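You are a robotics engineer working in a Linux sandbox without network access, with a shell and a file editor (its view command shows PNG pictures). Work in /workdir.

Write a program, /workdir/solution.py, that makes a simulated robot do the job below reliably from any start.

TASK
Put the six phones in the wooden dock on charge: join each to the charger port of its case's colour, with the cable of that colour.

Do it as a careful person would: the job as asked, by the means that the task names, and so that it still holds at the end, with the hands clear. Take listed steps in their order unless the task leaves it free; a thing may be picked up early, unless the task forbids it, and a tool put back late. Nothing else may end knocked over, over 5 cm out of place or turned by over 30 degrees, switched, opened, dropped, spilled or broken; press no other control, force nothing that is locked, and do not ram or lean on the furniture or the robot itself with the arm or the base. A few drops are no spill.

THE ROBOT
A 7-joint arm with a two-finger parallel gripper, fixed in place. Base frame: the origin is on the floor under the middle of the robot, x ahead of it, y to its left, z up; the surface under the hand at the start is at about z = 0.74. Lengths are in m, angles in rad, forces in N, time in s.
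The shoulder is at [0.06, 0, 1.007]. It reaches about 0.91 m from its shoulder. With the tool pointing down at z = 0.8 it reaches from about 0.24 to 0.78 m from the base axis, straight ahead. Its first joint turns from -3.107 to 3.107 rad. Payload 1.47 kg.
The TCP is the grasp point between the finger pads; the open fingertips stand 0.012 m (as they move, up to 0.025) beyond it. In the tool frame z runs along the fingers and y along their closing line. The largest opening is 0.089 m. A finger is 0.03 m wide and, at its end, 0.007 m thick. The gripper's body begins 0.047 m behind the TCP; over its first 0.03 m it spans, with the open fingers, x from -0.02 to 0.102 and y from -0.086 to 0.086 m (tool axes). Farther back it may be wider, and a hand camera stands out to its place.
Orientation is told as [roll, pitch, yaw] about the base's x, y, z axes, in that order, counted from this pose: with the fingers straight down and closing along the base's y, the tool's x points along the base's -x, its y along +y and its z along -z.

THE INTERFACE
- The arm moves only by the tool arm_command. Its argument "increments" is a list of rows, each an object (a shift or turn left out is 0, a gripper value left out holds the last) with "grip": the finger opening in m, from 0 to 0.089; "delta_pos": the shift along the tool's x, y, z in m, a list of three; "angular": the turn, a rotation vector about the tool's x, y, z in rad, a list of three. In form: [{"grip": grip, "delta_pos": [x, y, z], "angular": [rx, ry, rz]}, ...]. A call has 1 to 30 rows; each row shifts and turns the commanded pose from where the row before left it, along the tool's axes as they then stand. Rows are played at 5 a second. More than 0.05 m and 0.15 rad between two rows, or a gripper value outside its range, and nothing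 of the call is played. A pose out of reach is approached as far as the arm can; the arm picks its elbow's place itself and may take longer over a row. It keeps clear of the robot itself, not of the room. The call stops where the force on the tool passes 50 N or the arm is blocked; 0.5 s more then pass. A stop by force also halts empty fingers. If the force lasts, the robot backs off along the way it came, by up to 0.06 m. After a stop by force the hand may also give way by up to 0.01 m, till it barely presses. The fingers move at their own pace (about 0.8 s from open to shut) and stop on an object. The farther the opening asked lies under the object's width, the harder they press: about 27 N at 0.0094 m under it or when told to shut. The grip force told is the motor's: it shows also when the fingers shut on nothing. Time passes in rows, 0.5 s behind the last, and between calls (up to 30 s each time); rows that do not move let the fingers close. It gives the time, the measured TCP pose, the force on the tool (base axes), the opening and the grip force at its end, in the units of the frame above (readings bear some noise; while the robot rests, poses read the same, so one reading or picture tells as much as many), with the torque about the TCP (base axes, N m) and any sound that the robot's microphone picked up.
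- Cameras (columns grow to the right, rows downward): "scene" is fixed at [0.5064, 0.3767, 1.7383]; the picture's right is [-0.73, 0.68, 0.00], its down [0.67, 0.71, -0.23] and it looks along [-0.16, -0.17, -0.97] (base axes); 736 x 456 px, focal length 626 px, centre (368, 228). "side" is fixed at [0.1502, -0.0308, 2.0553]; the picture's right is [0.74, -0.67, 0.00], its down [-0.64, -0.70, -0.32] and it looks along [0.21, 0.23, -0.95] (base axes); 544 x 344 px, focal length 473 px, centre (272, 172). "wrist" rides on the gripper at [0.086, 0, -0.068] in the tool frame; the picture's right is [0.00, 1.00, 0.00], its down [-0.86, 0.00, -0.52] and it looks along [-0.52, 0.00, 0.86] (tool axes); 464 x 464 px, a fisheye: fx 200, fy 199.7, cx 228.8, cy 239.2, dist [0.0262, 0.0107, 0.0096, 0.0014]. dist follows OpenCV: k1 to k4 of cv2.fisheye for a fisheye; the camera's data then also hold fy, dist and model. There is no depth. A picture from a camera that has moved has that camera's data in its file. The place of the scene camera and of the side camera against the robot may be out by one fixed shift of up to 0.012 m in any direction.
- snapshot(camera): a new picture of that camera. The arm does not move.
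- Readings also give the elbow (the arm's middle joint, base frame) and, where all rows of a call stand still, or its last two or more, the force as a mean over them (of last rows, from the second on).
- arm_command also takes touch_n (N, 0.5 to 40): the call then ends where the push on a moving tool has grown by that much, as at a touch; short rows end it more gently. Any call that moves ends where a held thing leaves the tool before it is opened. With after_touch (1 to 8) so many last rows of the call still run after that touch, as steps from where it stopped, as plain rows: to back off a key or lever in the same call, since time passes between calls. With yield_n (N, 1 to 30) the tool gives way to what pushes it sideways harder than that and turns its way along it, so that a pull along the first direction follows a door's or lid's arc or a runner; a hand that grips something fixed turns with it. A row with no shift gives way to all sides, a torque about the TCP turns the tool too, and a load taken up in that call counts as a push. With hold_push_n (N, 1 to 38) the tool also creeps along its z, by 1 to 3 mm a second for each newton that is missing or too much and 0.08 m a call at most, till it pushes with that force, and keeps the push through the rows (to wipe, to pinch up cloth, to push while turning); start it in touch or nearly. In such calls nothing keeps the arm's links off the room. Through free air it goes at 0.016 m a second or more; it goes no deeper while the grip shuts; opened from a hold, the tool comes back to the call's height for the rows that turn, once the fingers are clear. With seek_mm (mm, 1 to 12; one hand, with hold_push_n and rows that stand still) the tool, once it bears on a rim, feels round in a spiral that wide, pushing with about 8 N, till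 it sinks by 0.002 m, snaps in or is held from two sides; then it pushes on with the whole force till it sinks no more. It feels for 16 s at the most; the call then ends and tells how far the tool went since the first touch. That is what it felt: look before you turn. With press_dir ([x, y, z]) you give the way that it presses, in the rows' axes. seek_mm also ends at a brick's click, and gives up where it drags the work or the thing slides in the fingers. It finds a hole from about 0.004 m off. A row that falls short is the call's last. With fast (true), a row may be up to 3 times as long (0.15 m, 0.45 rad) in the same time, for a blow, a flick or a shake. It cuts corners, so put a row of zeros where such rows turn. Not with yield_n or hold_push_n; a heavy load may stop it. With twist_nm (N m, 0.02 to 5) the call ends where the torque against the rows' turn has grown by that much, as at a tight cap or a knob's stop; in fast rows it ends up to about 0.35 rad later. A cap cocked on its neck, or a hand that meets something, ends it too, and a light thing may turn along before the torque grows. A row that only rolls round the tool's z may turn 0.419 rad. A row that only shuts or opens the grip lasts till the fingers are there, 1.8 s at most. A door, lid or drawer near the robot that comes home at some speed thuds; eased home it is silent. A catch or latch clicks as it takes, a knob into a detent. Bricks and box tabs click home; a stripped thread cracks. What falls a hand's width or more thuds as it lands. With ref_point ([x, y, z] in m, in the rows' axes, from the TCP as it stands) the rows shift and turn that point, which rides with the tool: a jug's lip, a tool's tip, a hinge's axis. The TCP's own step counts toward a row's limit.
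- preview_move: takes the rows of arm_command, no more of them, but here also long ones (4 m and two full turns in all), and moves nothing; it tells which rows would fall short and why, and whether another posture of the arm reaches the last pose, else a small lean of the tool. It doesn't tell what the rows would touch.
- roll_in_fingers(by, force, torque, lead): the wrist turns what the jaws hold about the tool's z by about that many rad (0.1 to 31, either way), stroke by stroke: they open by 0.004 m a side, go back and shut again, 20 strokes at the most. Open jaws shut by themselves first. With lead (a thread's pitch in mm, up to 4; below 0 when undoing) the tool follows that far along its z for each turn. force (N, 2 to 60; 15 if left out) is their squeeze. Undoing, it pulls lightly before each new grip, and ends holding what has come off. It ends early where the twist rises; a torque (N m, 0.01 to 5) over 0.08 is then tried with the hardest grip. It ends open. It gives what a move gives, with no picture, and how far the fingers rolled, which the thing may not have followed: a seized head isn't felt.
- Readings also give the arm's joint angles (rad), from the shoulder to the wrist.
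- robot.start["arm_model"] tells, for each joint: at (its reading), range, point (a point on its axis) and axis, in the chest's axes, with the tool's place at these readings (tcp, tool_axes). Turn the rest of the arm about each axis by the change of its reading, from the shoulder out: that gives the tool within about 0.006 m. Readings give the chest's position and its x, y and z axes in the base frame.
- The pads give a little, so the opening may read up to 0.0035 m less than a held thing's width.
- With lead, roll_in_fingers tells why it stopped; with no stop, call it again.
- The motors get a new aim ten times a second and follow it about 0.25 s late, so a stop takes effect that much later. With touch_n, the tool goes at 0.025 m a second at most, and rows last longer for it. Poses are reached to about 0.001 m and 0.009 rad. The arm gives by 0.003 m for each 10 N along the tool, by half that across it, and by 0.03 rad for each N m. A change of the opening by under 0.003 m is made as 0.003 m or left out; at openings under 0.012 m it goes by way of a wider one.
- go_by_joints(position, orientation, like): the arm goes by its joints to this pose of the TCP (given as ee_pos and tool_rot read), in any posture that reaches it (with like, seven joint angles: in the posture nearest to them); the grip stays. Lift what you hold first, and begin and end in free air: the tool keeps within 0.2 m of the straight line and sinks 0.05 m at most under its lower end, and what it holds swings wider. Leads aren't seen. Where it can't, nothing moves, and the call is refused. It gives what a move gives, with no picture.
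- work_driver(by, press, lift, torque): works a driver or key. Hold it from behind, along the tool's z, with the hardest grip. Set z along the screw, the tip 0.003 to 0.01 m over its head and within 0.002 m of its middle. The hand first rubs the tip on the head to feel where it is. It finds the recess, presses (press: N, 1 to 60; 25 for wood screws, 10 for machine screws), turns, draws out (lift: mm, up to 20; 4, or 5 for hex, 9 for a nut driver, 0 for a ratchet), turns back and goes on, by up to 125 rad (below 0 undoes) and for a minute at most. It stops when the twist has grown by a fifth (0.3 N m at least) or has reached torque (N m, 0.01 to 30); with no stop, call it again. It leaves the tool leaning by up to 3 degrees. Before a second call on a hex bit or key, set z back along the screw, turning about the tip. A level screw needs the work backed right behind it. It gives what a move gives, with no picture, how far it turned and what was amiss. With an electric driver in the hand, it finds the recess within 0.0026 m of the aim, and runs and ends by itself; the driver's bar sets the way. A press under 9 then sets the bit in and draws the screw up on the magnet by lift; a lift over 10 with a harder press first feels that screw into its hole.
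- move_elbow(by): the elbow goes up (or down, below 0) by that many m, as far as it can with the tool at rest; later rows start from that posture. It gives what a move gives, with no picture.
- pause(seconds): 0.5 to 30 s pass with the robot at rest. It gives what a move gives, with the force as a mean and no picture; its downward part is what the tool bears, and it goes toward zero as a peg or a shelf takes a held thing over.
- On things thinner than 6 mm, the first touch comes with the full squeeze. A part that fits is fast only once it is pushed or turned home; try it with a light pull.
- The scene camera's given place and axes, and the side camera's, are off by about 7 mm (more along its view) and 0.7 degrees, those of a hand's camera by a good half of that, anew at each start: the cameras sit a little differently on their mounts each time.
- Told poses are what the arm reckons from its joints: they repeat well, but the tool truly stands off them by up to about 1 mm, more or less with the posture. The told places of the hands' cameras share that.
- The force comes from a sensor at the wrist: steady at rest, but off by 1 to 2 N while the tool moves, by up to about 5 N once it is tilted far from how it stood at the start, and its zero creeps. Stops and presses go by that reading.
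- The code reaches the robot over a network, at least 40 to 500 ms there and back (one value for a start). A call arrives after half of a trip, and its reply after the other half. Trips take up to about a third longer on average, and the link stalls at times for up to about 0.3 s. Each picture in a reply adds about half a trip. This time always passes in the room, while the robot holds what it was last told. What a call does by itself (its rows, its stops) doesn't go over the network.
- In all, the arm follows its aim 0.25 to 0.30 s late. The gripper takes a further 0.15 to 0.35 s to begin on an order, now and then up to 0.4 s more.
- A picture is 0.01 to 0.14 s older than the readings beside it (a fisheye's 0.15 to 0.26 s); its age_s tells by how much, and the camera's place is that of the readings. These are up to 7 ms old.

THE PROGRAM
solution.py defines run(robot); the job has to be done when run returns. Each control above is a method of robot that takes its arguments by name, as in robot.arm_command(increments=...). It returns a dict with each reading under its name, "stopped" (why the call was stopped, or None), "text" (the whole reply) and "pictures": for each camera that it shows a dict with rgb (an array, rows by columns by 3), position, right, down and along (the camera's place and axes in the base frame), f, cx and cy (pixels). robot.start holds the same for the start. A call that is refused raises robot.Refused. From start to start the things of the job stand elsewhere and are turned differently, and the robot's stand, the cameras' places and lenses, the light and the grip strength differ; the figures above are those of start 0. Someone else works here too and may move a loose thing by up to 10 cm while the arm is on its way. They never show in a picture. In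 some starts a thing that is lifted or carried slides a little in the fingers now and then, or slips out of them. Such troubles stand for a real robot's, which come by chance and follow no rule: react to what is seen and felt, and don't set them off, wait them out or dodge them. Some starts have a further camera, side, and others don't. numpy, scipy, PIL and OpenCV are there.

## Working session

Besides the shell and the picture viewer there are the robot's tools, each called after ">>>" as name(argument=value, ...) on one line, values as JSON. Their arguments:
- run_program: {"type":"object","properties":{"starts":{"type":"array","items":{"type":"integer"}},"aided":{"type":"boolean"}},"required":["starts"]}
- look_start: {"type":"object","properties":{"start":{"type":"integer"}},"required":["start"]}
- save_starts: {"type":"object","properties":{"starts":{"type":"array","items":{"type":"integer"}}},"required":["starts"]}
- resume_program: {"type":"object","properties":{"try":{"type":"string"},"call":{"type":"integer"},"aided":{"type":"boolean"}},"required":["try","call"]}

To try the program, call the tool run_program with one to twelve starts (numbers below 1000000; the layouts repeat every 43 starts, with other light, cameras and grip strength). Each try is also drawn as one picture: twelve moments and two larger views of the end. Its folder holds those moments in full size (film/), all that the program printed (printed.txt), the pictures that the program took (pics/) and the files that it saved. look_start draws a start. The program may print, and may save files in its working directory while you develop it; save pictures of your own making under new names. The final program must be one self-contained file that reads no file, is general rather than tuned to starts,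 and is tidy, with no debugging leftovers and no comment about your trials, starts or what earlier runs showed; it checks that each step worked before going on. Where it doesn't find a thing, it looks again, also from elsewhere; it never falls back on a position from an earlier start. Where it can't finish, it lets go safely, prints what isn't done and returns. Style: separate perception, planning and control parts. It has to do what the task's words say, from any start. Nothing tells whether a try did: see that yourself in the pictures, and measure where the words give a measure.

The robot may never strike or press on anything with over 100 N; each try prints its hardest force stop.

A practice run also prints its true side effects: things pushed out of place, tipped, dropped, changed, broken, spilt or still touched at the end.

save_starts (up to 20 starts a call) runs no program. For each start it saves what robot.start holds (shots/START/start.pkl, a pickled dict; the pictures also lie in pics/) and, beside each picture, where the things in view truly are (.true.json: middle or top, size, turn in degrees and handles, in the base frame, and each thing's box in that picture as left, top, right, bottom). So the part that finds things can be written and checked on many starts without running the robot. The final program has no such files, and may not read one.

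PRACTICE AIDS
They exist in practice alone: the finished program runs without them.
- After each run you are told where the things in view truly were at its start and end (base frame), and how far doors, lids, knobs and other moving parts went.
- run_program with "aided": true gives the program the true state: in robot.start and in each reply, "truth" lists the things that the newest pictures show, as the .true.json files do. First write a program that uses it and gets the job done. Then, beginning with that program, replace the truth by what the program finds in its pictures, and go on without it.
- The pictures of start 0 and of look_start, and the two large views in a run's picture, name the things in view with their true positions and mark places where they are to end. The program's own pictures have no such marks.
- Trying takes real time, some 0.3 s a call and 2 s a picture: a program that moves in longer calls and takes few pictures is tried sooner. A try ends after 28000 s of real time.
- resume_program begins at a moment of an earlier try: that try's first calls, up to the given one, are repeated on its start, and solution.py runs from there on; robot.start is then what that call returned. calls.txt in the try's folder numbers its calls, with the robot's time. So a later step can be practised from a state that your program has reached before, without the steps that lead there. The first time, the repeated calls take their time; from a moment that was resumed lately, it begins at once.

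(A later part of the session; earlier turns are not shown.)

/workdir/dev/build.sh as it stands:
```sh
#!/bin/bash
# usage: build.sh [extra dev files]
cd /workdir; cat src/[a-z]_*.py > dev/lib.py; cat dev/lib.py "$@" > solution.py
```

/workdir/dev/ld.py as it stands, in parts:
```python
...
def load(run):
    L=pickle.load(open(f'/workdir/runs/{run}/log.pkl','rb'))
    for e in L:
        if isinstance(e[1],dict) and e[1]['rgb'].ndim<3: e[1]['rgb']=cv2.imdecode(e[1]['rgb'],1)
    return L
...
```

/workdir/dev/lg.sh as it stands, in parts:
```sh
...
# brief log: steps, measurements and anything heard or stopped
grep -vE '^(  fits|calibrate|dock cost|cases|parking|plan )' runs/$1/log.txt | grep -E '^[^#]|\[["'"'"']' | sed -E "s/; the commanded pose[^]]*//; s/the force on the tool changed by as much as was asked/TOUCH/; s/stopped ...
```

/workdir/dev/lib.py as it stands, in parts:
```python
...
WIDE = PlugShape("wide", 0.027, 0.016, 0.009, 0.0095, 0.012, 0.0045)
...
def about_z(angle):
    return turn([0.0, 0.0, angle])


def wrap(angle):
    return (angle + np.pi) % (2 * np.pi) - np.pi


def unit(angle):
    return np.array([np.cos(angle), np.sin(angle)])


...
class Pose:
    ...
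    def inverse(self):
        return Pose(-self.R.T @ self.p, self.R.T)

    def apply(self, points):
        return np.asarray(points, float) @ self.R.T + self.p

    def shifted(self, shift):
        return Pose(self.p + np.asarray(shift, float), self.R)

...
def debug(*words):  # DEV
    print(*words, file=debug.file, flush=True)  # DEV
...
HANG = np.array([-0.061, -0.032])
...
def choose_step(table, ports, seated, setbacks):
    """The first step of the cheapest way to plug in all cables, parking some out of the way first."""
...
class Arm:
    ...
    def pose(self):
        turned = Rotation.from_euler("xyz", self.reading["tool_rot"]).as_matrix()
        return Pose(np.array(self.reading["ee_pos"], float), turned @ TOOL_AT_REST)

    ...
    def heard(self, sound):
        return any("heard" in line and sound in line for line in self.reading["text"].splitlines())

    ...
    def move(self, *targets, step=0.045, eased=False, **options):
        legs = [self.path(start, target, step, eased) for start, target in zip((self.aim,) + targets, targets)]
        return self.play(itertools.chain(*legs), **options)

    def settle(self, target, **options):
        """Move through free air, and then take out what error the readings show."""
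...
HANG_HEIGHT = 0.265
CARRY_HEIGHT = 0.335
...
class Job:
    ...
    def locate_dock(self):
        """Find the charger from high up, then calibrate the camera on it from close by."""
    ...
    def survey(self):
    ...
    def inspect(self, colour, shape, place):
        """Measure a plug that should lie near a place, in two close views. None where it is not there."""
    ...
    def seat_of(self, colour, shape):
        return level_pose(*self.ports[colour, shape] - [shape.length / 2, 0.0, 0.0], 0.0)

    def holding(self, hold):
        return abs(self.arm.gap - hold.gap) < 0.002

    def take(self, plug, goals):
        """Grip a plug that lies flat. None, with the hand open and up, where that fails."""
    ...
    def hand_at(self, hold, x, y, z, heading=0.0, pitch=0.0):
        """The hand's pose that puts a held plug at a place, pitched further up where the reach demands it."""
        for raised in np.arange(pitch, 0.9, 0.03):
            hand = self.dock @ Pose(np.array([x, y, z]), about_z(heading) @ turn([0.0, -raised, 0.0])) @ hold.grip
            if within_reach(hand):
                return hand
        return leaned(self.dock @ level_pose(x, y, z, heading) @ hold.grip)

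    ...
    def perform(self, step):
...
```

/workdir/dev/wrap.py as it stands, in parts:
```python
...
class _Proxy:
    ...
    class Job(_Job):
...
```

```bash
cd /workdir; for r in 013_start7 015_start3 015_start10 015_start5; do echo $r; grep -B1 '^pushed' runs/$r/log.txt | grep -v '^--' | grep '^#' | sed -E "s/; the commanded pose[^]]*//; s/the force on the tool changed by as much as was asked/TOUCH/; s/stopped in row/row/; s/join_charger/JC/; s/join_phone/JP/; s/ j-?[0-9.]+//; s/'stops so far[^']*',?//" | cut -c1-130; done
```

```text
013_start7
#81 JC/push_home n13 t126.6 p[-18.5, -89.4, 43.8] F[6.4, 0.8, -3.4] g0.016 ['heard: snap', "row 13: TOUCH]
#107 JP/push_home n24 t160.9 p[12.2, -134.3, 78.2] F[-8.2, -1.1, 3.2] g0.0124 ['heard: snap']
#141 JC/push_home n5 t220.9 p[-13.3, -359.7, 47.5] F[-1.8, -0.2, 0.3] g0.016 ['the tool went since the first touch: [0.0076, 0.000
#164 JP/push_home n24 t250.3 p[12.2, -405.0, 78.8] F[-8.5, 1.2, 3.0] g0.0124 ['heard: snap']
#198 JC/push_home n13 t303.7 p[-18.9, -269.8, 44.8] F[4.8, -0.7, -3.0] g0.016 ['heard: snap', "row 13: TOUCH]
#222 JP/push_home n24 t335.5 p[12.2, -315.1, 78.6] F[-9.0, 0.5, 2.1] g0.0124 ['heard: snap']
#260 JC/push_home n5 t412.2 p[-20.3, -448.2, 45.1] F[-10.1, -4.5, -4.9] g0.016 ['the tool went since the first touch: [0.0005, 0.0
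#382 JC/push_home n5 t601.4 p[-20.1, -450.9, 49.7] F[-5.4, -3.0, 0.2] g0.016 ['the tool went since the first touch: [0.0034, 0.000
#420 JC/push_home n5 t672.2 p[-21.6, -448.3, 49.6] F[-6.6, -0.8, -7.4] g0.016 ['the tool went since the first touch: [0.0025, 0.00
#460 JC/push_home n5 t743.9 p[-22.3, -446.7, 50.7] F[-9.4, -5.8, -5.1] g0.016 ['the tool went since the first touch: [0.0022, 0.00
#499 JC/push_home n13 t800.2 p[-18.5, -0.2, 43.2] F[-12.4, -1.0, 2.8] g0.016 ['heard: snap']
#521 JP/push_home n24 t828.7 p[13.3, -45.2, 79.2] F[-8.8, -1.0, 1.3] g0.0124 ['heard: snap']
#557 JC/push_home n5 t885.2 p[-16.6, -180.2, 45.2] F[-0.7, -0.7, 0.3] g0.016 ['the tool went since the first touch: [0.0037, -0.00
#578 JP/push_home n24 t912.3 p[13.0, -225.0, 77.8] F[-11.0, 0.6, 3.4] g0.0124 ['heard: snap']
#614 JC/push_home n5 t979.0 p[-20.0, -453.0, 52.1] F[-8.8, 4.4, 5.4] g0.016 ['the tool went since the first touch: [0.0037, -0.001
#654 JC/push_home n5 t1051.8 p[-19.9, -450.1, 52.3] F[-6.7, -1.6, 0.4] g0.016 ['the tool went since the first touch: [0.0051, 0.00
#693 JC/push_home n5 t1121.9 p[-21.6, -447.4, 50.6] F[-6.9, -3.9, -0.4] g0.016 ['the tool went since the first touch: [0.0024, 0.0
#730 JC/push_home n5 t1185.7 p[-18.3, -449.8, 52.8] F[-2.9, -1.7, 0.6] g0.016 ['the tool went since the first touch: [0.0061, 0.00
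015_start3
#153 JC/push_home n14 t293.4 p[-17.8, -89.9, 43.7] F[-11.4, 0.6, 4.3] g0.0159 ['heard: snap']
#176 JP/push_home n12 t330.8 p[13.1, -134.8, 78.7] F[-11.8, 0.9, 4.2] g0.0123 ['heard: snap']
#213 JC/push_home n14 t400.3 p[-17.7, -360.1, 43.2] F[6.6, -2.6, -3.7] g0.0159 ['heard: snap', "row 14: TOUCH]
#237 JP/push_home n12 t438.7 p[14.0, -405.9, 79.0] F[-9.3, 1.5, 2.5] g0.0123 ['heard: snap']
#274 JC/push_home n14 t509.4 p[-23.7, -270.9, 42.3] F[-1.1, -0.0, 0.1] g0.0159 ["row 14: TOUCH]
#275 JC/push_home n13 t513.0 p[-14.6, -273.2, 46.2] F[-21.3, 2.0, 13.1] g0.0159 
#277 JC/push_home n5 t532.6 p[-13.8, -263.4, 49.9] F[-8.8, 0.5, -3.3] g0.0159 ['the tool went since the first touch: [-0.0062, 0.0
#321 JC/push_home n14 t617.2 p[-23.0, -450.4, 42.1] F[-0.8, -0.1, -0.4] g0.0159 ["row 14: TOUCH]
#322 JC/push_home n13 t620.8 p[-18.3, -450.7, 42.1] F[-2.3, 1.3, 1.4] g0.0159 ['heard: snap', "row 13: TOUCH]
#345 JP/push_home n12 t658.9 p[9.5, -495.9, 80.9] F[-8.4, 1.9, 3.3] g0.0123 ['heard: snap']
#416 JC/push_home n14 t789.6 p[-18.5, 0.4, 43.7] F[6.7, 0.5, -2.9] g0.0159 ['heard: snap', "row 12: TOUCH]
#440 JP/push_home n12 t827.7 p[13.1, -45.2, 78.7] F[-12.6, -0.2, 4.6] g0.0123 ['heard: snap']
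#478 JC/push_home n14 t901.6 p[-18.1, -180.2, 44.5] F[5.7, -0.8, -3.5] g0.0159 ['heard: snap', "row 14: TOUCH]
#502 JP/push_home n12 t941.1 p[12.9, -225.2, 79.9] F[-11.5, 1.5, 3.7] g0.0123 ['heard: snap']
#539 JC/push_home n14 t1010.1 p[-20.8, -270.2, 44.6] F[-2.6, 0.2, 1.5] g0.0159 ["row 13: TOUCH]
#540 JC/push_home n13 t1013.9 p[-15.0, -270.3, 42.7] F[-3.7, 0.7, 2.0] g0.0159 ['heard: snap', "row 13: TOUCH]
#562 JP/push_home n12 t1049.0 p[13.8, -315.4, 78.4] F[-11.1, 2.6, 4.5] g0.0123 ['heard: snap']
015_start10
#53 JC/push_home n14 t90.4 p[-22.0, -450.6, 45.3] F[3.9, -2.2, -0.5] g0.0161 ['heard: snap', "row 13: TOUCH]
#76 JP/push_home n12 t118.5 p[5.6, -496.5, 82.4] F[-8.7, 1.6, 1.2] g0.0125 ['heard: snap']
#147 JC/push_home n14 t225.0 p[-17.3, -180.4, 44.6] F[-8.1, -0.4, 1.9] g0.0161 ['heard: snap']
#170 JP/push_home n12 t252.8 p[12.3, -225.8, 78.6] F[-12.7, 1.3, 5.3] g0.0125 ['heard: snap']
#206 JC/push_home n14 t306.8 p[-17.7, -0.2, 44.0] F[6.3, 0.6, -2.5] g0.0161 ['heard: snap', "row 14: TOUCH]
#229 JP/push_home n12 t334.7 p[12.8, -45.0, 79.4] F[-13.9, -1.0, 5.5] g0.0125 ['heard: snap']
#266 JC/push_home n14 t392.9 p[-19.7, -90.2, 43.7] F[6.0, -0.1, -2.6] g0.0161 ['heard: snap', "row 12: TOUCH]
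#311 JP/push_home n12 t448.5 p[12.5, -135.2, 78.6] F[-14.4, 0.4, 5.2] g0.0125 ['heard: snap']
#349 JC/push_home n14 t504.9 p[-18.7, -360.5, 43.1] F[4.7, -1.9, -1.5] g0.0161 ['heard: snap', "row 13: TOUCH]
#375 JP/push_home n12 t536.9 p[9.3, -406.3, 80.8] F[-9.4, 1.9, 3.0] g0.0125 ['heard: snap']
#413 JC/push_home n14 t594.3 p[-19.2, -270.5, 43.6] F[4.9, -1.8, -1.3] g0.0161 ['heard: snap', "row 13: TOUCH]
015_start5
#54 JC/push_home n14 t97.9 p[-21.5, -450.7, 44.0] F[-1.6, 0.8, -0.1] g0.016 ["row 13: TOUCH]
#55 JC/push_home n13 t101.5 p[-15.0, -450.8, 43.4] F[-1.9, -0.2, 0.0] g0.016 ['heard: snap', "row 13: TOUCH]
#77 JP/push_home n12 t131.2 p[8.6, -496.0, 80.7] F[-9.0, 2.7, 1.8] g0.0123 ['heard: snap']
#115 JC/push_home n14 t194.1 p[-17.1, -180.2, 42.9] F[-9.2, -0.0, 2.3] g0.016 ['heard: snap']
#138 JP/push_home n12 t225.2 p[12.7, -225.5, 79.6] F[-15.8, 0.5, 4.7] g0.0123 ['heard: snap']
#175 JC/push_home n14 t284.9 p[-19.0, 0.0, 43.5] F[6.0, 0.2, -3.9] g0.016 ['heard: snap', "row 13: TOUCH]
#198 JP/push_home n12 t316.2 p[13.3, -44.9, 79.0] F[-10.9, 0.1, 1.5] g0.0123 ['heard: snap']
#235 JC/push_home n14 t376.8 p[-17.7, -90.3, 43.7] F[-12.3, 0.4, 3.8] g0.016 ['heard: snap']
#282 JP/push_home n12 t441.2 p[6.4, -134.5, 78.7] F[-2.7, -0.0, -0.3] g0.0123 [ "row 10: TOUCH]
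#284 JP/push_home n5 t453.4 p[13.4, -135.9, 85.4] F[-2.4, -0.3, -0.3] g0.0123 ['the tool went since the first touch: [0.0059, 0.00
#355 JC/push_home n14 t563.9 p[-16.9, -360.4, 44.0] F[6.0, -1.8, -3.8] g0.016 ['heard: snap',  "row 14: TOUCH]
#378 JP/push_home n12 t596.0 p[12.5, -405.6, 80.0] F[-10.4, 2.3, 2.2] g0.0123 ['heard: snap', ]
#414 JC/push_home n14 t656.4 p[-18.0, -270.5, 43.3] F[-11.0, 0.2, 3.2] g0.016 ['heard: snap', ]
```

```bash
cd /workdir; cat > dev/x2.py <<'EOF'

def experiment(robot):
    job=Job(robot); arm=job.arm
    job.locate_dock(); d=job.dock
    for _ in range(3):
        step=choose_step(job.survey(), job.ports, job.seated, job.setbacks)
        if step.kind=='wide' and step.plug.colour!='blue': break
        job.perform(step)
    colour=step.plug.colour; port=job.ports[colour,WIDE]; debug('COLOUR',colour,round(d.heading,2))
    def tru():
        t=[t for t in robot.r.snapshot(camera='wrist')['truth']+robot.r.snapshot(camera='scene')['truth'] if t['name']==colour+' narrow plug']
        return t and ((d.inverse().apply(t[0]['centre'])-port*[1,1,0])*1000).round().tolist()+[round(float(np.degrees(wrap(np.radians(t[0]['yaw']+90)-d.heading)))),t[0]['tilt']]
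    seat=job.seat_of(colour,WIDE)
    hold=job.take(job.inspect(colour,WIDE,step.plug.xy),[seat])
    X=d.R[:,0]; S=d@seat@hold.grip
    here=hold.plug.pose
    V=[(-60,-46,0,0),(-40,-46,0,0),(-28,-40,0,0),(-60,-26,0,0),(-40,-26,0,0),(-40,-40,20,0),(-40,-40,40,0),(-60,-40,30,0),(-40,-12,0,0),(-40,-36,-20,0)]
    for lx,ly,yaw,_ in V:
        yaw=np.radians(yaw); landing=port[:2]+np.array([lx,ly])/1000
        above=landing-about_z(yaw)[:2,:2]@HANG
        arm.move(job.hand_at(hold,*np.clip(here.p[:2]+0.04*unit(here.heading),[-0.2,-9],[-0.05,9]),CARRY_HEIGHT,here.heading),eased=True,step=0.04)
        arm.move(job.hand_at(hold,min(above[0],-0.07),above[1],CARRY_HEIGHT,yaw),eased=True,step=0.03)
        arm.move(job.hand_at(hold,*above,HANG_HEIGHT,yaw),eased=True,step=0.02,rest=5)
        a=tru()
        arm.move(job.hand_at(hold,*above,HANG_HEIGHT-0.035,yaw),step=0.008)
        end=seat.p[:2]-[0.028,0]
        mid=(above+end)/2
        arm.move(job.hand_at(hold,*mid,0.15,yaw/2),step=0.016); b=tru()
        arm.move(job.hand_at(hold,*end,0.07),step=0.016); c=tru()
        if not job.holding(hold): debug('LOST'); return
        arm.move(S.shifted(-X*0.0235),step=0.02,rest=2); e=tru()
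        arm.settle(S.shifted(-X*0.0135),step=0.004)
        arm.move(S.shifted(X*0.001),step=0.002,rest=2); s1=(arm.heard('snap'),((arm.pose.p-S.p)@d.R*1000).round(1).tolist())
        s2=None
        if not s1[0] and s1[1][0]>-7: arm.move(S.shifted(X*0.007),step=0.002,rest=2); s2=(arm.heard('snap'),((arm.pose.p-S.p)@d.R*1000).round(1).tolist())
        f=tru()
        debug('VAR',lx,ly,round(np.degrees(yaw)),'hang',a,'mid',b,'low',c,'pre',e,'END',f,s1,s2)
        arm.move(S.shifted(-X*0.03),step=0.003,rest=1)
        here=seat.shifted([-0.06,0,0])
EOF
bash dev/build.sh dev/wrap.py dev/x2.py; python3 - <<'EOF'
import glob,json,pickle,numpy as np
# dock heading per layout from truth
for s in range(0,43):
    t=json.load(open(glob.glob(f'/workdir/shots/{s}/pics/*scene*.true.json')[0]))
    t=t if isinstance(t,list) else t.get('things',t)
    n=[x for x in t if 'charger' in x['name']][:1]
    print(s,[ (x.get('yaw')) for x in n],end='; ')
EOF
```

```text
0 []; 1 []; 2 []; 3 []; 4 []; 5 []; 6 []; 7 []; 8 []; 9 []; 10 []; 11 []; 12 []; 13 []; 14 []; 15 []; 16 []; 17 []; 18 []; 19 []; 20 []; 21 []; 22 []; 23 []; 24 []; 25 []; 26 []; 27 []; 28 []; 29 []; 30 []; 31 []; 32 []; 33 []; 34 []; 35 []; 36 []; 37 []; 38 []; 39 []; 40 []; 41 []; 42 []; 
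```

```bash
cd /workdir; python3 - <<'EOF'
import glob,json,pickle,numpy as np
t=json.load(open(glob.glob(f'/workdir/shots/3/pics/*scene*.true.json')[0]))
print(type(t), [ (x['name']) for x in t][:30]); print(t[0])
for s in range(0,43):
    t=[]
    for f in glob.glob(f'/workdir/shots/{s}/pics/*.true.json'): t+=json.load(open(f))
    n=[x for x in t if x['name'] in('red phone','white phone','green phone','black phone')][:1]
    print(s,[round(x.get('yaw')) for x in n],end='; ')
EOF
```

```text
Traceback (most recent call last):
  File "<stdin>", line 3, in <module>
TypeError: string indices must be integers, not 'str'
```

```bash
cd /workdir; python3 - <<'EOF'
import glob,json,pickle,numpy as np
def L(f):
    t=json.load(open(f)); return [v for v in t.values() if isinstance(v,list)][0]
t=L(glob.glob(f'/workdir/shots/3/pics/*scene*.true.json')[0])
print([ (x['name']) for x in t][:30]); print(t[0])
for s in range(0,43):
    t=[]
    for f in glob.glob(f'/workdir/shots/{s}/pics/*.true.json'): t+=L(f)
    n=[x for x in t if x['name'] in('red phone','white phone','green phone','black phone')][:1]
    print(s,[round(x.get('yaw')) for x in n],end='; ')
EOF
```

```text
['green usb cable', 'green wide plug', 'green narrow plug', 'black usb cable', 'black wide plug', 'black narrow plug', 'red usb cable', 'red wide plug', 'red narrow plug', 'white usb cable', 'white wide plug', 'white narrow plug', 'yellow usb cable', 'yellow wide plug', 'yellow narrow plug', 'blue usb cable']
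{'name': 'green usb cable', 'centre': [0.347, 0.36, 0.742], 'corners': [[0.302, 0.34, 0.742], [0.328, 0.319, 0.742], [0.407, 0.386, 0.744], [0.375, 0.416, 0.744]], 'top_z': 0.744, 'box': [292, 198, 359, 225]}
0 []; 1 []; 2 []; 3 []; 4 []; 5 []; 6 []; 7 []; 8 []; 9 []; 10 []; 11 []; 12 []; 13 []; 14 []; 15 []; 16 []; 17 []; 18 []; 19 []; 20 []; 21 []; 22 []; 23 []; 24 []; 25 []; 26 []; 27 []; 28 []; 29 []; 30 []; 31 []; 32 []; 33 []; 34 []; 35 []; 36 []; 37 []; 38 []; 39 []; 40 []; 41 []; 42 []; 
```

```bash
cd /workdir; python3 - <<'EOF'
import glob,pickle,numpy as np,json
for f in sorted(glob.glob('runs/01*/cal.pkl')):
    m,p,h=pickle.load(open(f,'rb')); print(f,p.round(3),round(h,2))
def L(f):
    t=json.load(open(f)); return [v for v in t.values() if isinstance(v,list)][0]
for s in range(0,43):
    t=[]
    for f in glob.glob(f'/workdir/shots/{s}/pics/*scene*.true.json'): t+=L(f)
    print(s,np.mean([x['centre'] for x in t if 'plug' in x['name']],axis=0)[:2].round(2),end='; ')
EOF
```

```text
runs/011_start0/cal.pkl [0.361 0.529 0.74 ] 0.78
runs/011_start2/cal.pkl [0.325 0.565 0.74 ] 0.79
runs/012_start10/cal.pkl [0.466 0.497 0.741] 0.79
runs/012_start3/cal.pkl [0.432 0.46  0.741] 0.78
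runs/012_start4/cal.pkl [0.431 0.529 0.74 ] 0.78
runs/012_start5/cal.pkl [0.43  0.529 0.74 ] 0.79
runs/012_start6/cal.pkl [0.36  0.601 0.74 ] 0.79
runs/012_start7/cal.pkl [0.529 0.17  0.74 ] 0.0
runs/012_start8/cal.pkl [0.397 0.495 0.74 ] 0.78
runs/012_start9/cal.pkl [0.579 0.171 0.74 ] 0.0
runs/013_start7/cal.pkl [0.529 0.17  0.74 ] -0.0
runs/014_start7/cal.pkl [0.529 0.17  0.74 ] -0.0
runs/015_start10/cal.pkl [0.466 0.497 0.74 ] 0.79
runs/015_start3/cal.pkl [0.432 0.46  0.74 ] 0.78
runs/015_start5/cal.pkl [0.431 0.529 0.74 ] 0.78
0 [0.42 0.34]; 1 [ 0.41 -0.07]; 2 [0.39 0.37]; 3 [0.53 0.25]; 4 [0.48 0.32]; 5 [0.47 0.31]; 6 [0.42 0.39]; 7 [ 0.44 -0.04]; 8 [0.46 0.27]; 9 [ 0.48 -0.02]; 10 [0.54 0.29]; 11 [0.46 0.36]; 12 [0.43 0.24]; 13 [ 0.44 -0.07]; 14 [ 0.49 -0.08]; 15 [0.42 0.25]; 16 [0.38 0.35]; 17 [0.37 0.41]; 18 [ 0.42 -0.02]; 19 [0.41 0.31]; 20 [0.46 0.26]; 21 [0.34 0.37]; 22 [0.39 0.35]; 23 [0.5  0.31]; 24 [0.47 0.28]; 25 [ 0.43 -0.02]; 26 [0.46 0.23]; 27 [0.39 0.28]; 28 [0.46 0.19]; 29 [0.42 0.23]; 30 [0.38 0.35]; 31 [0.46 0.34]; 32 [ 0.43 -0.09]; 33 [0.45 0.32]; 34 [0.44 0.36]; 35 [0.35 0.34]; 36 [0.5  0.32]; 37 [0.4  0.37]; 38 [0.5  0.34]; 39 [0.37 0.39]; 40 [0.46 0.31]; 41 [0.38 0.28]; 42 [ 0.43 -0.08]; 
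```

>>> run_program(starts=[5,1,9,4,6,8], aided=true)

```text
start 5: the program ran to its end; ended at 403 s after 265 calls; force stops 0; side effects: bay black lead a is still touched; picture: runs/016_start5/film.png
truly, at the start (base frame, m): green usb cable middle [0.245, 0.34, 0.743]; green wide plug middle [0.307, 0.397, 0.744], turned -62.0 degrees; green narrow plug middle [0.326, 0.359, 0.745], turned -62.0 degrees; black usb cable middle [0.308, 0.35, 0.742]; black wide plug middle [0.38, 0.392, 0.744], turned -75.0 degrees; black narrow plug middle [0.392, 0.35, 0.744], turned -74.0 degrees; red usb cable middle [0.422, 0.33, 0.742]; red wide plug middle [0.462, 0.407, 0.744], turned -52.0 degrees; red narrow plug middle [0.49, 0.372, 0.744], turned -52.0 degrees; white usb cable middle [0.532, 0.204, 0.742]; white wide plug middle [0.574, 0.276, 0.744], turned -45.0 degrees; white narrow plug middle [0.605, 0.245, 0.744], turned -45.0 degrees; yellow usb cable middle [0.56, 0.1, 0.742]; yellow wide plug middle [0.58, 0.181, 0.744], turned -29.0 degrees; yellow narrow plug middle [0.619, 0.16, 0.744], turned -29.0 degrees; blue usb cable middle [0.577, 0.021, 0.742]
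truly, at the end (base frame, m): green usb cable middle [0.357, 0.321, 0.744]; green wide plug middle [0.325, 0.399, 0.744], turned 7.0 degrees; green narrow plug middle [0.374, 0.403, 0.744], turned 4.0 degrees; black usb cable middle [0.682, 0.116, 0.746]; black wide plug middle [0.719, 0.182, 0.762], turned -45.0 degrees; black narrow plug middle [0.768, 0.15, 0.744], turned -54.0 degrees; red usb cable middle [0.422, 0.33, 0.742]; red wide plug middle [0.462, 0.407, 0.744], turned -52.0 degrees; red narrow plug middle [0.49, 0.372, 0.744], turned -52.0 degrees; white usb cable middle [0.532, 0.204, 0.742]; white wide plug middle [0.574, 0.276, 0.744], turned -45.0 degrees; white narrow plug middle [0.605, 0.245, 0.744], turned -45.0 degrees; yellow usb cable middle [0.56, 0.1, 0.742]; yellow wide plug middle [0.58, 0.181, 0.744], turned -29.0 degrees; yellow narrow plug middle [0.619, 0.16, 0.744], turned -29.0 degrees; blue usb cable middle [0.576, 0.021, 0.742]

start 1: the program ran to its end; ended at 363 s after 267 calls; force stops 0; side effects: bay green lead a is still touched; picture: runs/016_start1/film.png
truly, at the start (base frame, m): green usb cable middle [0.394, 0.079, 0.742]; green wide plug middle [0.453, 0.132, 0.744], turned -56.0 degrees; green narrow plug middle [0.478, 0.095, 0.744], turned -56.0 degrees; black usb cable middle [0.29, -0.02, 0.742]; black wide plug middle [0.353, 0.034, 0.744], turned -65.0 degrees; black narrow plug middle [0.372, -0.005, 0.744], turned -65.0 degrees; red usb cable middle [0.391, -0.04, 0.742]; red wide plug middle [0.475, -0.024, 0.744], turned -100.0 degrees; red narrow plug middle [0.468, -0.068, 0.744], turned -100.0 degrees; white usb cable middle [0.315, -0.196, 0.742]; white wide plug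 middle [0.379, -0.143, 0.744], turned -65.0 degrees; white narrow plug middle [0.398, -0.183, 0.744], turned -65.0 degrees; yellow usb cable middle [0.307, -0.286, 0.742]; yellow wide plug middle [0.377, -0.24, 0.744], turned -72.0 degrees; yellow narrow plug middle [0.391, -0.281, 0.744], turned -72.0 degrees; blue usb cable middle [0.393, -0.344, 0.742]
truly, at the end (base frame, m): green usb cable middle [0.41, -0.072, 0.746]; green wide plug middle [0.487, -0.059, 0.76], turned -90.0 degrees; green narrow plug middle [0.485, -0.12, 0.744], turned -102.0 degrees; black usb cable middle [0.29, -0.02, 0.742]; black wide plug middle [0.353, 0.034, 0.744], turned -65.0 degrees; black narrow plug middle [0.372, -0.005, 0.744], turned -65.0 degrees; red usb cable middle [0.394, -0.043, 0.742]; red wide plug middle [0.475, -0.024, 0.744], turned -100.0 degrees; red narrow plug middle [0.474, -0.075, 0.744], turned -103.0 degrees; white usb cable middle [0.315, -0.196, 0.742]; white wide plug middle [0.379, -0.143, 0.744], turned -65.0 degrees; white narrow plug middle [0.398, -0.183, 0.744], turned -65.0 degrees; yellow usb cable middle [0.307, -0.286, 0.742]; yellow wide plug middle [0.377, -0.24, 0.744], turned -72.0 degrees; yellow narrow plug middle [0.391, -0.281, 0.744], turned -72.0 degrees; blue usb cable middle [0.393, -0.344, 0.742]

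start 9: the program crashed; ended at 33 s after 24 calls; force stops 0; side effects: none; picture: runs/016_start9/film.png
truly, at the start (base frame, m): green usb cable middle [0.424, 0.25, 0.742]; green wide plug middle [0.504, 0.226, 0.744], turned -122.0 degrees; green narrow plug middle [0.481, 0.189, 0.744], turned -122.0 degrees; black usb cable middle [0.395, 0.052, 0.743]; black wide plug middle [0.459, 0.107, 0.744], turned -64.0 degrees; black narrow plug middle [0.476, 0.068, 0.745], turned -63.0 degrees; red usb cable middle [0.417, 0.009, 0.743]; red wide plug middle [0.5, 0.015, 0.744], turned -102.0 degrees; red narrow plug middle [0.491, -0.028, 0.744], turned -102.0 degrees; white usb cable middle [0.364, -0.134, 0.742]; white wide plug middle [0.443, -0.108, 0.744], turned -87.0 degrees; white narrow plug middle [0.445, -0.152, 0.744], turned -87.0 degrees; yellow usb cable middle [0.436, -0.23, 0.742]; yellow wide plug middle [0.519, -0.218, 0.744], turned -97.0 degrees; yellow narrow plug middle [0.514, -0.262, 0.744], turned -97.0 degrees; blue usb cable middle [0.484, -0.353, 0.742]
truly, at the end (base frame, m): green usb cable middle [0.424, 0.25, 0.742]; green wide plug middle [0.504, 0.226, 0.744], turned -122.0 degrees; green narrow plug middle [0.481, 0.189, 0.744], turned -122.0 degrees; black usb cable middle [0.395, 0.052, 0.743]; black wide plug middle [0.459, 0.107, 0.744], turned -64.0 degrees; black narrow plug middle [0.476, 0.068, 0.745], turned -63.0 degrees; red usb cable middle [0.417, 0.009, 0.743]; red wide plug middle [0.5, 0.015, 0.744], turned -102.0 degrees; red narrow plug middle [0.491, -0.028, 0.744], turned -102.0 degrees; white usb cable middle [0.364, -0.134, 0.742]; white wide plug middle [0.443, -0.108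, 0.744], turned -87.0 degrees; white narrow plug middle [0.445, -0.152, 0.744], turned -87.0 degrees; yellow usb cable middle [0.436, -0.23, 0.742]; yellow wide plug middle [0.519, -0.218, 0.744], turned -97.0 degrees; yellow narrow plug middle [0.514, -0.262, 0.744], turned -97.0 degrees; blue usb cable middle [0.484, -0.353, 0.742]
Traceback (most recent call last):
  File "solution.py", line 1295, in run
    try: (globals().get('experiment') or _run)(P)
         ~~~~~~~~~~~~~~~~~~~~~~~~~~~~~~~~~~~~~^^^
  File "solution.py", line 1304, in experiment
    step=choose_step(job.survey(), job.ports, job.seated, job.setbacks)
                     ~~~~~~~~~~^^
  File "solution.py", line 1073, in survey
    if self.dock.inverse().apply(self.arm.aim.p)[1] < stops[1] - 0.09:
       ^^^^^^^^^^^^^^^^^
AttributeError: 'NoneType' object has no attribute 'inverse'

start 4: the program ran to its end; ended at 373 s after 291 calls; force stops 0; side effects: bay white lead a is still touched; picture: runs/016_start4/film.png
truly, at the start (base frame, m): green usb cable middle [0.268, 0.427, 0.742]; green wide plug middle [0.338, 0.472, 0.744], turned -72.0 degrees; green narrow plug middle [0.352, 0.43, 0.744], turned -72.0 degrees; black usb cable middle [0.4, 0.34, 0.742]; black wide plug middle [0.411, 0.423, 0.744], turned -23.0 degrees; black narrow plug middle [0.452, 0.406, 0.744], turned -23.0 degrees; red usb cable middle [0.496, 0.268, 0.742]; red wide plug middle [0.507, 0.349, 0.744], turned -19.0 degrees; red narrow plug middle [0.549, 0.335, 0.744], turned -19.0 degrees; white usb cable middle [0.508, 0.183, 0.742]; white wide plug middle [0.53, 0.263, 0.744], turned -31.0 degrees; white narrow plug middle [0.568, 0.241, 0.744], turned -31.0 degrees; yellow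 usb cable middle [0.503, 0.091, 0.742]; yellow wide plug middle [0.557, 0.155, 0.744], turned -55.0 degrees; yellow narrow plug middle [0.583, 0.119, 0.744], turned -55.0 degrees; blue usb cable middle [0.668, 0.104, 0.742]
truly, at the end (base frame, m): green usb cable middle [0.268, 0.427, 0.742]; green wide plug middle [0.338, 0.472, 0.744], turned -72.0 degrees; green narrow plug middle [0.352, 0.43, 0.744], turned -72.0 degrees; black usb cable middle [0.399, 0.34, 0.742]; black wide plug middle [0.411, 0.423, 0.744], turned -23.0 degrees; black narrow plug middle [0.452, 0.406, 0.744], turned -23.0 degrees; red usb cable middle [0.374, 0.227, 0.743]; red wide plug middle [0.425, 0.291, 0.745], turned -51.0 degrees; red narrow plug middle [0.454, 0.255, 0.744], turned -52.0 degrees; white usb cable middle [0.62, 0.175, 0.746]; white wide plug middle [0.656, 0.246, 0.762], turned -45.0 degrees; white narrow plug middle [0.698, 0.217, 0.744], turned -49.0 degrees; yellow usb cable middle [0.5, 0.086, 0.742]; yellow wide plug middle [0.55, 0.143, 0.745], turned -63.0 degrees; yellow narrow plug middle [0.582, 0.119, 0.744], turned -56.0 degrees; blue usb cable middle [0.668, 0.104, 0.742]

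start 6: the program ran to its end; ended at 440 s after 262 calls; force stops 0; side effects: bay red lead a is still touched; picture: runs/016_start6/film.png
truly, at the start (base frame, m): green usb cable middle [0.172, 0.457, 0.742]; green wide plug middle [0.236, 0.51, 0.744], turned -65.0 degrees; green narrow plug middle [0.255, 0.471, 0.744], turned -65.0 degrees; black usb cable middle [0.283, 0.35, 0.742]; black wide plug middle [0.3, 0.432, 0.744], turned -27.0 degrees; black narrow plug middle [0.339, 0.412, 0.744], turned -27.0 degrees; red usb cable middle [0.406, 0.352, 0.742]; red wide plug middle [0.436, 0.43, 0.744], turned -37.0 degrees; red narrow plug middle [0.472, 0.403, 0.744], turned -37.0 degrees; white usb cable middle [0.467, 0.284, 0.742]; white wide plug middle [0.501, 0.36, 0.744], turned -40.0 degrees; white narrow plug middle [0.535, 0.332, 0.744], turned -40.0 degrees; yellow usb cable middle [0.532, 0.192, 0.744]; yellow wide plug middle [0.55, 0.277, 0.744], turned -26.0 degrees; yellow narrow plug middle [0.592, 0.249, 0.745], turned -28.0 degrees; blue usb cable middle [0.576, 0.187, 0.742]
truly, at the end (base frame, m): green usb cable middle [0.17, 0.453, 0.742]; green wide plug middle [0.235, 0.51, 0.744], turned -66.0 degrees; green narrow plug middle [0.256, 0.451, 0.744], turned -76.0 degrees; black usb cable middle [0.283, 0.35, 0.742]; black wide plug middle [0.3, 0.432, 0.744], turned -27.0 degrees; black narrow plug middle [0.339, 0.412, 0.744], turned -27.0 degrees; red usb cable middle [0.294, 0.503, 0.744]; red wide plug middle [0.331, 0.571, 0.759], turned -45.0 degrees; red narrow plug middle [0.375, 0.542, 0.744], turned -51.0 degrees; white usb cable middle [0.467, 0.284, 0.742]; white wide plug middle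 [0.501, 0.36, 0.744], turned -40.0 degrees; white narrow plug middle [0.535, 0.332, 0.744], turned -40.0 degrees; yellow usb cable middle [0.532, 0.192, 0.744]; yellow wide plug middle [0.55, 0.277, 0.744], turned -26.0 degrees; yellow narrow plug middle [0.592, 0.249, 0.745], turned -28.0 degrees; blue usb cable middle [0.576, 0.187, 0.742]

start 8: the program ran to its end; ended at 399 s after 261 calls; force stops 0; side effects: bay black lead a is still touched; picture: runs/016_start8/film.png
truly, at the start (base frame, m): green usb cable middle [0.198, 0.378, 0.742]; green wide plug middle [0.275, 0.409, 0.744], turned -83.0 degrees; green narrow plug middle [0.28, 0.365, 0.744], turned -83.0 degrees; black usb cable middle [0.388, 0.312, 0.742]; black wide plug middle [0.43, 0.384, 0.744], turned -46.0 degrees; black narrow plug middle [0.461, 0.352, 0.744], turned -46.0 degrees; red usb cable middle [0.397, 0.242, 0.742]; red wide plug middle [0.467, 0.289, 0.744], turned -72.0 degrees; red narrow plug middle [0.481, 0.247, 0.744], turned -72.0 degrees; white usb cable middle [0.474, 0.157, 0.742]; white wide plug middle [0.527, 0.221, 0.744], turned -55.0 degrees; white narrow plug middle [0.553, 0.185, 0.744], turned -55.0 degrees; yellow usb cable middle [0.512, 0.048, 0.742]; yellow wide plug middle [0.56, 0.117, 0.744], turned -50.0 degrees; yellow narrow plug middle [0.588, 0.083, 0.744], turned -50.0 degrees; blue usb cable middle [0.751, 0.01, 0.742]
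truly, at the end (base frame, m): green usb cable middle [0.198, 0.378, 0.742]; green wide plug middle [0.275, 0.409, 0.744], turned -83.0 degrees; green narrow plug middle [0.28, 0.365, 0.744], turned -83.0 degrees; black usb cable middle [0.647, 0.076, 0.744]; black wide plug middle [0.684, 0.145, 0.76], turned -45.0 degrees; black narrow plug middle [0.725, 0.116, 0.744], turned -50.0 degrees; red usb cable middle [0.397, 0.242, 0.742]; red wide plug middle [0.467, 0.289, 0.744], turned -72.0 degrees; red narrow plug middle [0.481, 0.247, 0.744], turned -72.0 degrees; white usb cable middle [0.474, 0.157, 0.742]; white wide plug middle [0.527, 0.221, 0.744], turned -55.0 degrees; white narrow plug middle [0.553, 0.185, 0.744], turned -55.0 degrees; yellow usb cable middle [0.512, 0.048, 0.742]; yellow wide plug middle [0.56, 0.117, 0.744], turned -50.0 degrees; yellow narrow plug middle [0.588, 0.083, 0.744], turned -50.0 degrees; blue usb cable middle [0.751, 0.01, 0.742]
```

```bash
cd /workdir; for s in 5 1 4 6 8; do echo == $s; grep -E '^(COLOUR|LOST|VAR)' runs/016_start$s/log.txt | sed -E 's/\.0([],])/\1/g; s/, /,/g' | cut -c1-220; done; cat runs/016_start9/log.txt | cut -c1-150
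```

```text
== 5
COLOUR black 0.78
VAR -60 -46 0 hang [-74,-34,24,-153,10] mid [-66,-50,12,-93,62] low [-52,-64,7,-21,90] pre [-50,-60,4,-20,90] END [-46,-67,4,-15,90] (False,[-3.9,-0.9,0.1]) (True,[1.1,-0.8,0.5])
VAR -40 -46 0 hang [-43,-36,20,-153,10] mid [-40,-49,12,-92,64] low [-36,-53,7,-12,90] pre [-36,-48,4,-11,90] END [-32,-53,4,-3,90] (False,[-3.6,-0.7,0.7]) (True,[1.1,-0.6,0.6])
VAR -28 -40 0 hang [-33,-30,20,-154,11] mid [-32,-47,11,-94,65] low [-29,-50,7,-11,90] pre [-28,-45,4,-8,90] END [-28,-48,4,1,90] (False,[-3.8,-0.6,0.2]) (True,[1,-0.5,0.3])
VAR -60 -26 0 hang [-67,-17,24,-151,10] mid [-62,-33,12,-91,61] low [-42,-50,7,-10,90] pre [-40,-46,4,-8,90] END [-34,-53,4,-4,90] (False,[-4.2,-0.7,0.4]) (True,[1,-0.6,0.3])
VAR -40 -26 0 hang [-47,-17,22,-152,10] mid [-41,-32,12,-89,64] low [-34,-39,7,-4,90] pre [-33,-34,4,-2,90] END [-28,-41,4,5,90] (False,[-4,-0.6,0.4]) (True,[1.1,-0.6,0.2])
VAR -40 -40 20 hang [-48,-29,20,-133,10] mid [-45,-39,12,-74,62] low [-38,-44,7,-4,90] pre [-36,-38,4,-4,90] END [-31,-46,4,0,90] (False,[-3.7,-0.6,0.4]) (True,[1.1,-0.5,0.3])
VAR -40 -40 40 hang [-32,-24,20,-108,14] mid [-40,-31,12,-60,62] low [-35,-31,7,6,90] pre [-34,-26,4,5,90] END [-26,-34,4,8,90] (False,[-4.3,-0.6,0.1]) (True,[0.9,-0.5,0.3])
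VAR -60 -40 30 hang [-62,-29,24,-119,12] mid [-65,-37,13,-67,58] low [-46,-46,7,-4,90] pre [-45,-43,4,-2,89] END [-31,-54,4,-2,90] (False,[-3.7,-0.6,0.4]) (True,[1.1,-0.9,0.3])
VAR -40 -12 0 hang [-48,-2,23,-151,10] mid [-40,-19,12,-89,63] low [-31,-28,7,3,90] pre [-31,-24,4,8,90] END [-23,-31,4,13,90] (False,[-3.7,-0.8,0.3]) (True,[1,-0.8,0.4])
VAR -40 -36 -20 hang [-40,-27,20,-173,11] mid [-40,-50,11,-103,65] low [-37,-55,7,-17,90] pre [-37,-51,4,-9,90] END [-32,-57,4,-4,90] (False,[-3.7,-0.6,0.5]) (True,[1.2,-0.7,0.3])
== 1
COLOUR green -0.0
VAR -60 -46 0 hang [-89,-32,46,-145,19] mid [-84,-36,14,-89,56] low [-67,-60,7,-22,90] pre [-61,-62,4,-19,90] END [-54,-71,4,-21,90] (False,[-4.6,-0.3,-0.7]) (True,[0.1,-0.5,-0.5])
VAR -40 -46 0 hang [-61,-28,43,-146,17] mid [-61,-36,13,-90,61] low [-50,-48,7,-10,90] pre [-47,-46,4,-5,90] END [-36,-56,4,-6,90] (False,[-4.7,-0.4,-0.4]) (True,[0.5,-0.6,-0.1])
VAR -28 -40 0 hang [-49,-22,44,-147,17] mid [-49,-31,12,-91,61] low [-42,-39,7,-4,90] pre [-41,-36,4,1,90] END [-29,-46,4,3,90] (False,[-4.6,-0.5,-0.7]) (True,[0.1,-0.7,-0.4])
VAR -60 -26 0 hang [-80,-10,42,-147,18] mid [-83,-20,13,-95,57] low [-51,-51,7,-10,90] pre [-48,-49,4,-8,90] END [-39,-58,4,-8,90] (False,[-4.4,-0.4,-0.4]) (True,[0.4,-0.3,-0.1])
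VAR -40 -26 0 hang [-59,-7,42,-148,17] mid [-19,-70,12,-42,62] low [-28,-65,7,-14,90] pre [-31,-60,4,-6,90] END [-29,-61,4,-3,90] (False,[-4.3,-0.5,-0.3]) (True,[0.5,-0.3,-0])
VAR -40 -40 20 hang [-64,-27,42,-128,17] mid [-63,-34,13,-77,60] low [-47,-45,7,-6,90] pre [-45,-43,4,-3,90] END [-34,-53,4,-3,90] (False,[-4.3,-0.6,-0.2]) (True,[0.4,-0.6,0.1])
VAR -40 -40 40 hang [-66,-33,42,-109,16] mid [-66,-37,13,-63,59] low [-48,-48,7,-6,90] pre [-46,-46,4,-4,90] END [-36,-55,4,-4,90] (False,[-4.5,-0.7,-0.5]) (True,[0.3,-0.5,-0.1])
VAR -60 -40 30 hang [-85,-31,41,-119,17] mid [-84,-37,13,-73,58] low [-55,-59,7,-15,90] pre [-53,-56,4,-13,90] END [-46,-64,4,-12,90] (False,[-4.1,-0.4,0.8]) (True,[0.4,-0.2,1.3])
VAR -40 -12 0 hang [-59,7,38,-149,18] mid [-61,2,12,-98,62] low [-46,7,7,13,90] pre [-46,13,5,26,85] END [-39,12,5,35,84] (False,[-4,-0.4,0.9]) (True,[0.6,-0.5,1.2])
VAR -40 -36 -20 hang [-52,-16,38,-168,18] mid [-49,-57,12,-77,64] low [-49,-60,7,-18,90] pre [-47,-56,4,-12,90] END [-42,-62,4,-9,90] (False,[-4.2,-0.4,1]) (True,[0.4,-0.4,1.3])
== 4
COLOUR white 0.79
VAR -60 -46 0 hang [-83,-34,36,-144,10] mid [-80,-41,16,-88,47] low [-59,-60,7,-21,90] pre [-54,-61,4,-17,90] END [-39,-71,4,-18,90] (False,[-4,-0.6,-0.2]) (True,[0.8,-0.7,0.2])
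VAR -40 -46 0 hang [-54,-35,32,-145,10] mid [-54,-43,15,-92,53] low [-46,-50,7,-10,90] pre [-44,-47,5,-7,90] END [-32,-55,4,-7,90] (False,[-3.7,-0.9,-0]) (True,[0.8,-0.6,0.3])
VAR -28 -40 0 hang [-39,-29,30,-146,10] mid [-41,-38,14,-88,55] low [-39,-42,7,-5,90] pre [-38,-38,5,-1,90] END [-27,-45,4,0,90] (False,[-3.9,-0.8,0.1]) (True,[0.8,-0.9,-0])
VAR -60 -26 0 hang [-62,-14,36,-141,11] mid [-68,-24,15,-88,50] low [-42,-41,7,-3,90] pre [-40,-37,5,-2,90] END [-27,-45,4,1,90] (False,[-3.9,-0.8,-0.1]) (True,[1,-0.7,-0])
VAR -40 -26 0 hang [-54,-16,33,-144,10] mid [-54,-25,15,-93,53] low [-39,-36,7,-1,90] pre [-38,-32,5,2,90] END [-25,-40,4,4,90] (False,[-4.1,-0.7,0.1]) (True,[0.8,-0.7,-0])
VAR -40 -40 20 hang [-55,-32,33,-124,10] mid [-56,-37,15,-77,52] low [-42,-45,7,-5,90] pre [-42,-41,5,-3,90] END [-29,-50,4,-2,90] (False,[-3.8,-1.1,0.2]) (True,[0.7,-0.9,0.1])
VAR -40 -40 40 hang [-46,-34,39,-97,12] mid [-56,-39,15,-61,52] low [-42,-44,7,-4,90] pre [-41,-40,5,-3,90] END [-29,-48,4,-1,90] (False,[-3.8,-0.9,0.2]) (True,[1,-0.9,0.3])
VAR -60 -40 30 hang [-79,-36,42,-110,9] mid [-78,-40,15,-71,48] low [-47,-55,7,-13,90] pre [-45,-53,4,-10,90] END [-35,-62,4,-10,90] (False,[-3.9,-0.8,-0.1]) (True,[1,-0.7,0.2])
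VAR -40 -12 0 hang [-54,-2,34,-144,10] mid [-54,-12,14,-93,53] low [-37,-25,7,7,90] pre [-36,-20,4,8,90] END [-23,-28,4,12,90] (False,[-4.1,-0.9,0.1]) (True,[0.9,-0.8,0.1])
VAR -40 -36 -20 hang [-47,-26,30,-166,11] mid [-49,-36,14,-105,56] low [-42,-47,7,-10,90] pre [-39,-43,5,-5,90] END [-30,-50,4,-3,90] (False,[-4.1,-0.8,0.1]) (True,[0.9,-1.1,0.1])
== 6
COLOUR red 0.79
VAR -60 -46 0 hang [-82,-38,37,-141,9] mid [-74,-47,15,-75,48] low [-56,-61,7,-19,88] pre [-54,-60,4,-14,90] END [-40,-70,4,-17,90] (False,[-4.7,0.7,-0.1]) (True,[0.1,0.7,0.1])
VAR -40 -46 0 hang [-51,-38,30,-144,9] mid [-48,-48,14,-76,56] low [-42,-53,7,-13,89] pre [-41,-52,4,-6,90] END [-28,-57,4,-7,90] (False,[-4.7,0.8,-0.5]) (True,[0.1,0.6,-0.4])
VAR -28 -40 0 hang [-33,-32,26,-144,10] mid [-35,-42,13,-76,57] low [-32,-44,7,-7,90] pre [-33,-41,4,-3,90] END [-27,-46,4,1,90] (False,[-4.6,0.9,-0.7]) (True,[-0.1,0.7,-0.3])
VAR -60 -26 0 hang [-71,-19,28,-144,10] mid [-59,-35,14,-75,56] low [-39,-48,7,-9,90] pre [-39,-45,4,-6,90] END [-30,-51,4,-3,90] (False,[-4.2,0.4,-0.9]) (True,[0.3,0.5,-0.3])
VAR -40 -26 0 hang [-46,-19,23,-147,9] mid [-35,-35,13,-71,61] low [-28,-39,7,-5,90] pre [-30,-37,4,0,90] END [-26,-40,4,5,90] (False,[-4.2,0.5,-1.2]) (True,[0.5,0.6,-0.5])
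VAR -40 -40 20 hang [-53,-33,24,-125,9] mid [-42,-44,13,-60,59] low [-33,-47,7,-8,90] pre [-34,-45,4,-5,90] END [-29,-48,4,-1,90] (False,[-4.1,0.8,-1.2]) (True,[0.3,0.8,-0.7])
VAR -40 -40 40 hang [-45,-34,27,-102,11] mid [-43,-41,13,-44,58] low [-33,-43,7,-4,90] pre [-33,-40,4,-3,90] END [-28,-44,4,2,90] (False,[-4.4,0.5,-0.5]) (True,[0.5,0.6,-0])
VAR -60 -40 30 hang [-75,-36,32,-112,9] mid [-59,-48,13,-54,56] low [-42,-55,7,-12,90] pre [-42,-53,4,-10,90] END [-33,-58,4,-8,90] (False,[-4.2,0.8,-0.5]) (True,[0.4,0.9,-0.1])
VAR -40 -12 0 hang [-47,-4,20,-148,10] mid [-35,-24,12,-71,62] low [-26,-30,7,-1,90] pre [-28,-28,4,4,90] END [-24,-31,4,10,90] (False,[-4,0.9,-0.4]) (True,[0.7,0.5,0.3])
VAR -40 -36 -20 hang [-43,-28,22,-167,10] mid [-36,-48,12,-80,61] low [-34,-50,7,-13,90] pre [-35,-48,4,-7,90] END [-30,-52,4,-3,90] (False,[-4.2,0.9,-0.5]) (True,[0.4,0.9,-0.1])
== 8
COLOUR black 0.79
VAR -60 -46 0 hang [-84,-35,36,-145,10] mid [-79,-42,15,-85,49] low [-60,-61,7,-19,90] pre [-56,-60,4,-18,90] END [-44,-71,4,-17,90] (False,[-4.1,0.2,0.2]) (True,[1.2,0.2,0.3])
VAR -40 -46 0 hang [-54,-36,30,-146,10] mid [-55,-42,14,-89,54] low [-48,-49,7,-10,90] pre [-46,-47,4,-6,90] END [-34,-56,4,-7,90] (False,[-3.9,0.1,0.2]) (True,[1.3,0.2,0.3])
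VAR -28 -40 0 hang [-39,-30,27,-148,10] mid [-39,-38,13,-85,58] low [-38,-41,7,-5,90] pre [-39,-37,4,-2,90] END [-29,-44,4,2,90] (False,[-3.9,0,-0.3]) (True,[1.3,0.1,-0.1])
VAR -60 -26 0 hang [-67,-15,35,-141,11] mid [-70,-25,15,-87,52] low [-44,-44,7,-5,90] pre [-43,-40,4,-3,90] END [-31,-49,4,-2,90] (False,[-3.8,0.1,-0.2]) (True,[1.2,0.2,0.1])
VAR -40 -26 0 hang [-53,-17,30,-147,10] mid [-51,-27,14,-85,55] low [-40,-37,7,-1,90] pre [-39,-33,4,1,90] END [-28,-41,4,4,90] (False,[-3.4,-0.1,0.1]) (True,[1.4,0.2,-0.1])
VAR -40 -40 20 hang [-57,-33,32,-126,10] mid [-54,-40,14,-68,55] low [-44,-47,7,-6,90] pre [-43,-43,4,-5,90] END [-32,-51,4,-3,90] (False,[-3.5,-0.2,-0]) (True,[1.4,-0.3,-0])
VAR -40 -40 40 hang [-46,-37,40,-98,13] mid [-57,-42,14,-59,54] low [-44,-47,7,-5,90] pre [-42,-44,4,-5,90] END [-32,-51,4,-3,90] (False,[-3.8,0.1,0.1]) (True,[1.2,0.3,0.2])
VAR -60 -40 30 hang [-78,-36,34,-115,10] mid [-70,-44,14,-64,56] low [-47,-56,7,-14,90] pre [-46,-53,4,-11,90] END [-38,-59,4,-10,90] (False,[-3.7,0,-0.5]) (True,[1.3,0.2,-0.3])
VAR -40 -12 0 hang [-51,-3,27,-148,11] mid [-44,-18,13,-82,59] low [-32,-27,7,3,90] pre [-34,-23,4,5,90] END [-26,-29,4,12,90] (False,[-3.7,0.2,-0.7]) (True,[1.4,0.3,-0.2])
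VAR -40 -36 -20 hang [-45,-27,22,-170,11] mid [-44,-42,12,-95,62] low [-39,-49,7,-13,90] pre [-39,-45,4,-7,90] END [-32,-51,4,-3,90] (False,[-4.1,0.1,-0.9]) (True,[1.1,0,-0.3])
#1 experiment/locate_dock/unfold n0 t3.3 p[428.0, 93.6, 1030.2] F[-0.1, 0.0, 0.2] g0.0888 j-0.028 
#2 pic0 experiment/locate_dock
dock cost 0.6867669976638173
#3 experiment/locate_dock n7 t5.6 p[-120.4, -224.8, 249.9] F[-0.6, -0.4, -0.1] g0.0888 j-0.166 
#4 pic1 experiment/locate_dock
dock cost 0.6
#5 experiment/locate_dock/unfold n0 t8.1 p[407.5, 236.1, 1030.1] F[-0.2, 0.0, 0.1] g0.0888 j0.307 
#6 pic2 experiment/locate_dock
dock cost 0.504575421106423
#7 experiment/locate_dock n10 t11.7 p[-119.9, -224.8, 250.4] F[-0.6, -0.2, 0.2] g0.0888 j0.04 
#8 pic3 experiment/locate_dock
dock cost 0.6
#9 experiment/locate_dock/unfold n0 t13.1 p[452.2, -79.7, 1029.9] F[-0.5, -0.1, 0.0] g0.0888 j0.161 
#10 pic4 experiment/locate_dock
dock cost 0.691747425932607
#11 experiment/locate_dock n5 t15.0 p[-120.8, -224.9, 249.9] F[-0.5, -0.2, 0.4] g0.0888 j0.229 
#12 pic5 experiment/locate_dock
dock cost 0.6
#13 experiment/locate_dock/unfold n0 t17.3 p[549.3, 97.8, 1029.6] F[-0.5, 0.0, 0.3] g0.0888 j0.255 
#14 pic6 experiment/locate_dock
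dock cost 0.6369350563753791
#15 experiment/locate_dock n8 t20.6 p[-119.5, -225.6, 249.8] F[-0.3, -0.4, 0.3] g0.0888 j0.089 
#16 pic7 experiment/locate_dock
dock cost 0.6
#17 experiment/locate_dock/unfold n0 t22.9 p[249.8, 374.7, 1030.2] F[0.1, -0.3, 0.3] g0.0888 j0.384 
#18 pic8 experiment/locate_dock
dock cost 0.6982292237833441
#19 experiment/locate_dock n12 t26.2 p[-119.6, -225.9, 250.2] F[-0.5, -0.3, 0.2] g0.0888 j0.578 
#20 pic9 experiment/locate_dock
dock cost 0.6
#21 experiment/locate_dock/unfold n0 t29.1 p[382.3, -270.4, 1030.3] F[-0.4, -0.2, -0.1] g0.0888 j-0.372 
#22 pic10 experiment/locate_dock
dock cost 0.41684903262279593
#23 experiment/locate_dock n9 t32.6 p[-120.0, -225.1, 250.8] F[-0.6, -0.1, 0.3] g0.0888 j-0.178 
#24 pic11 experiment/locate_dock
dock cost 0.6
```

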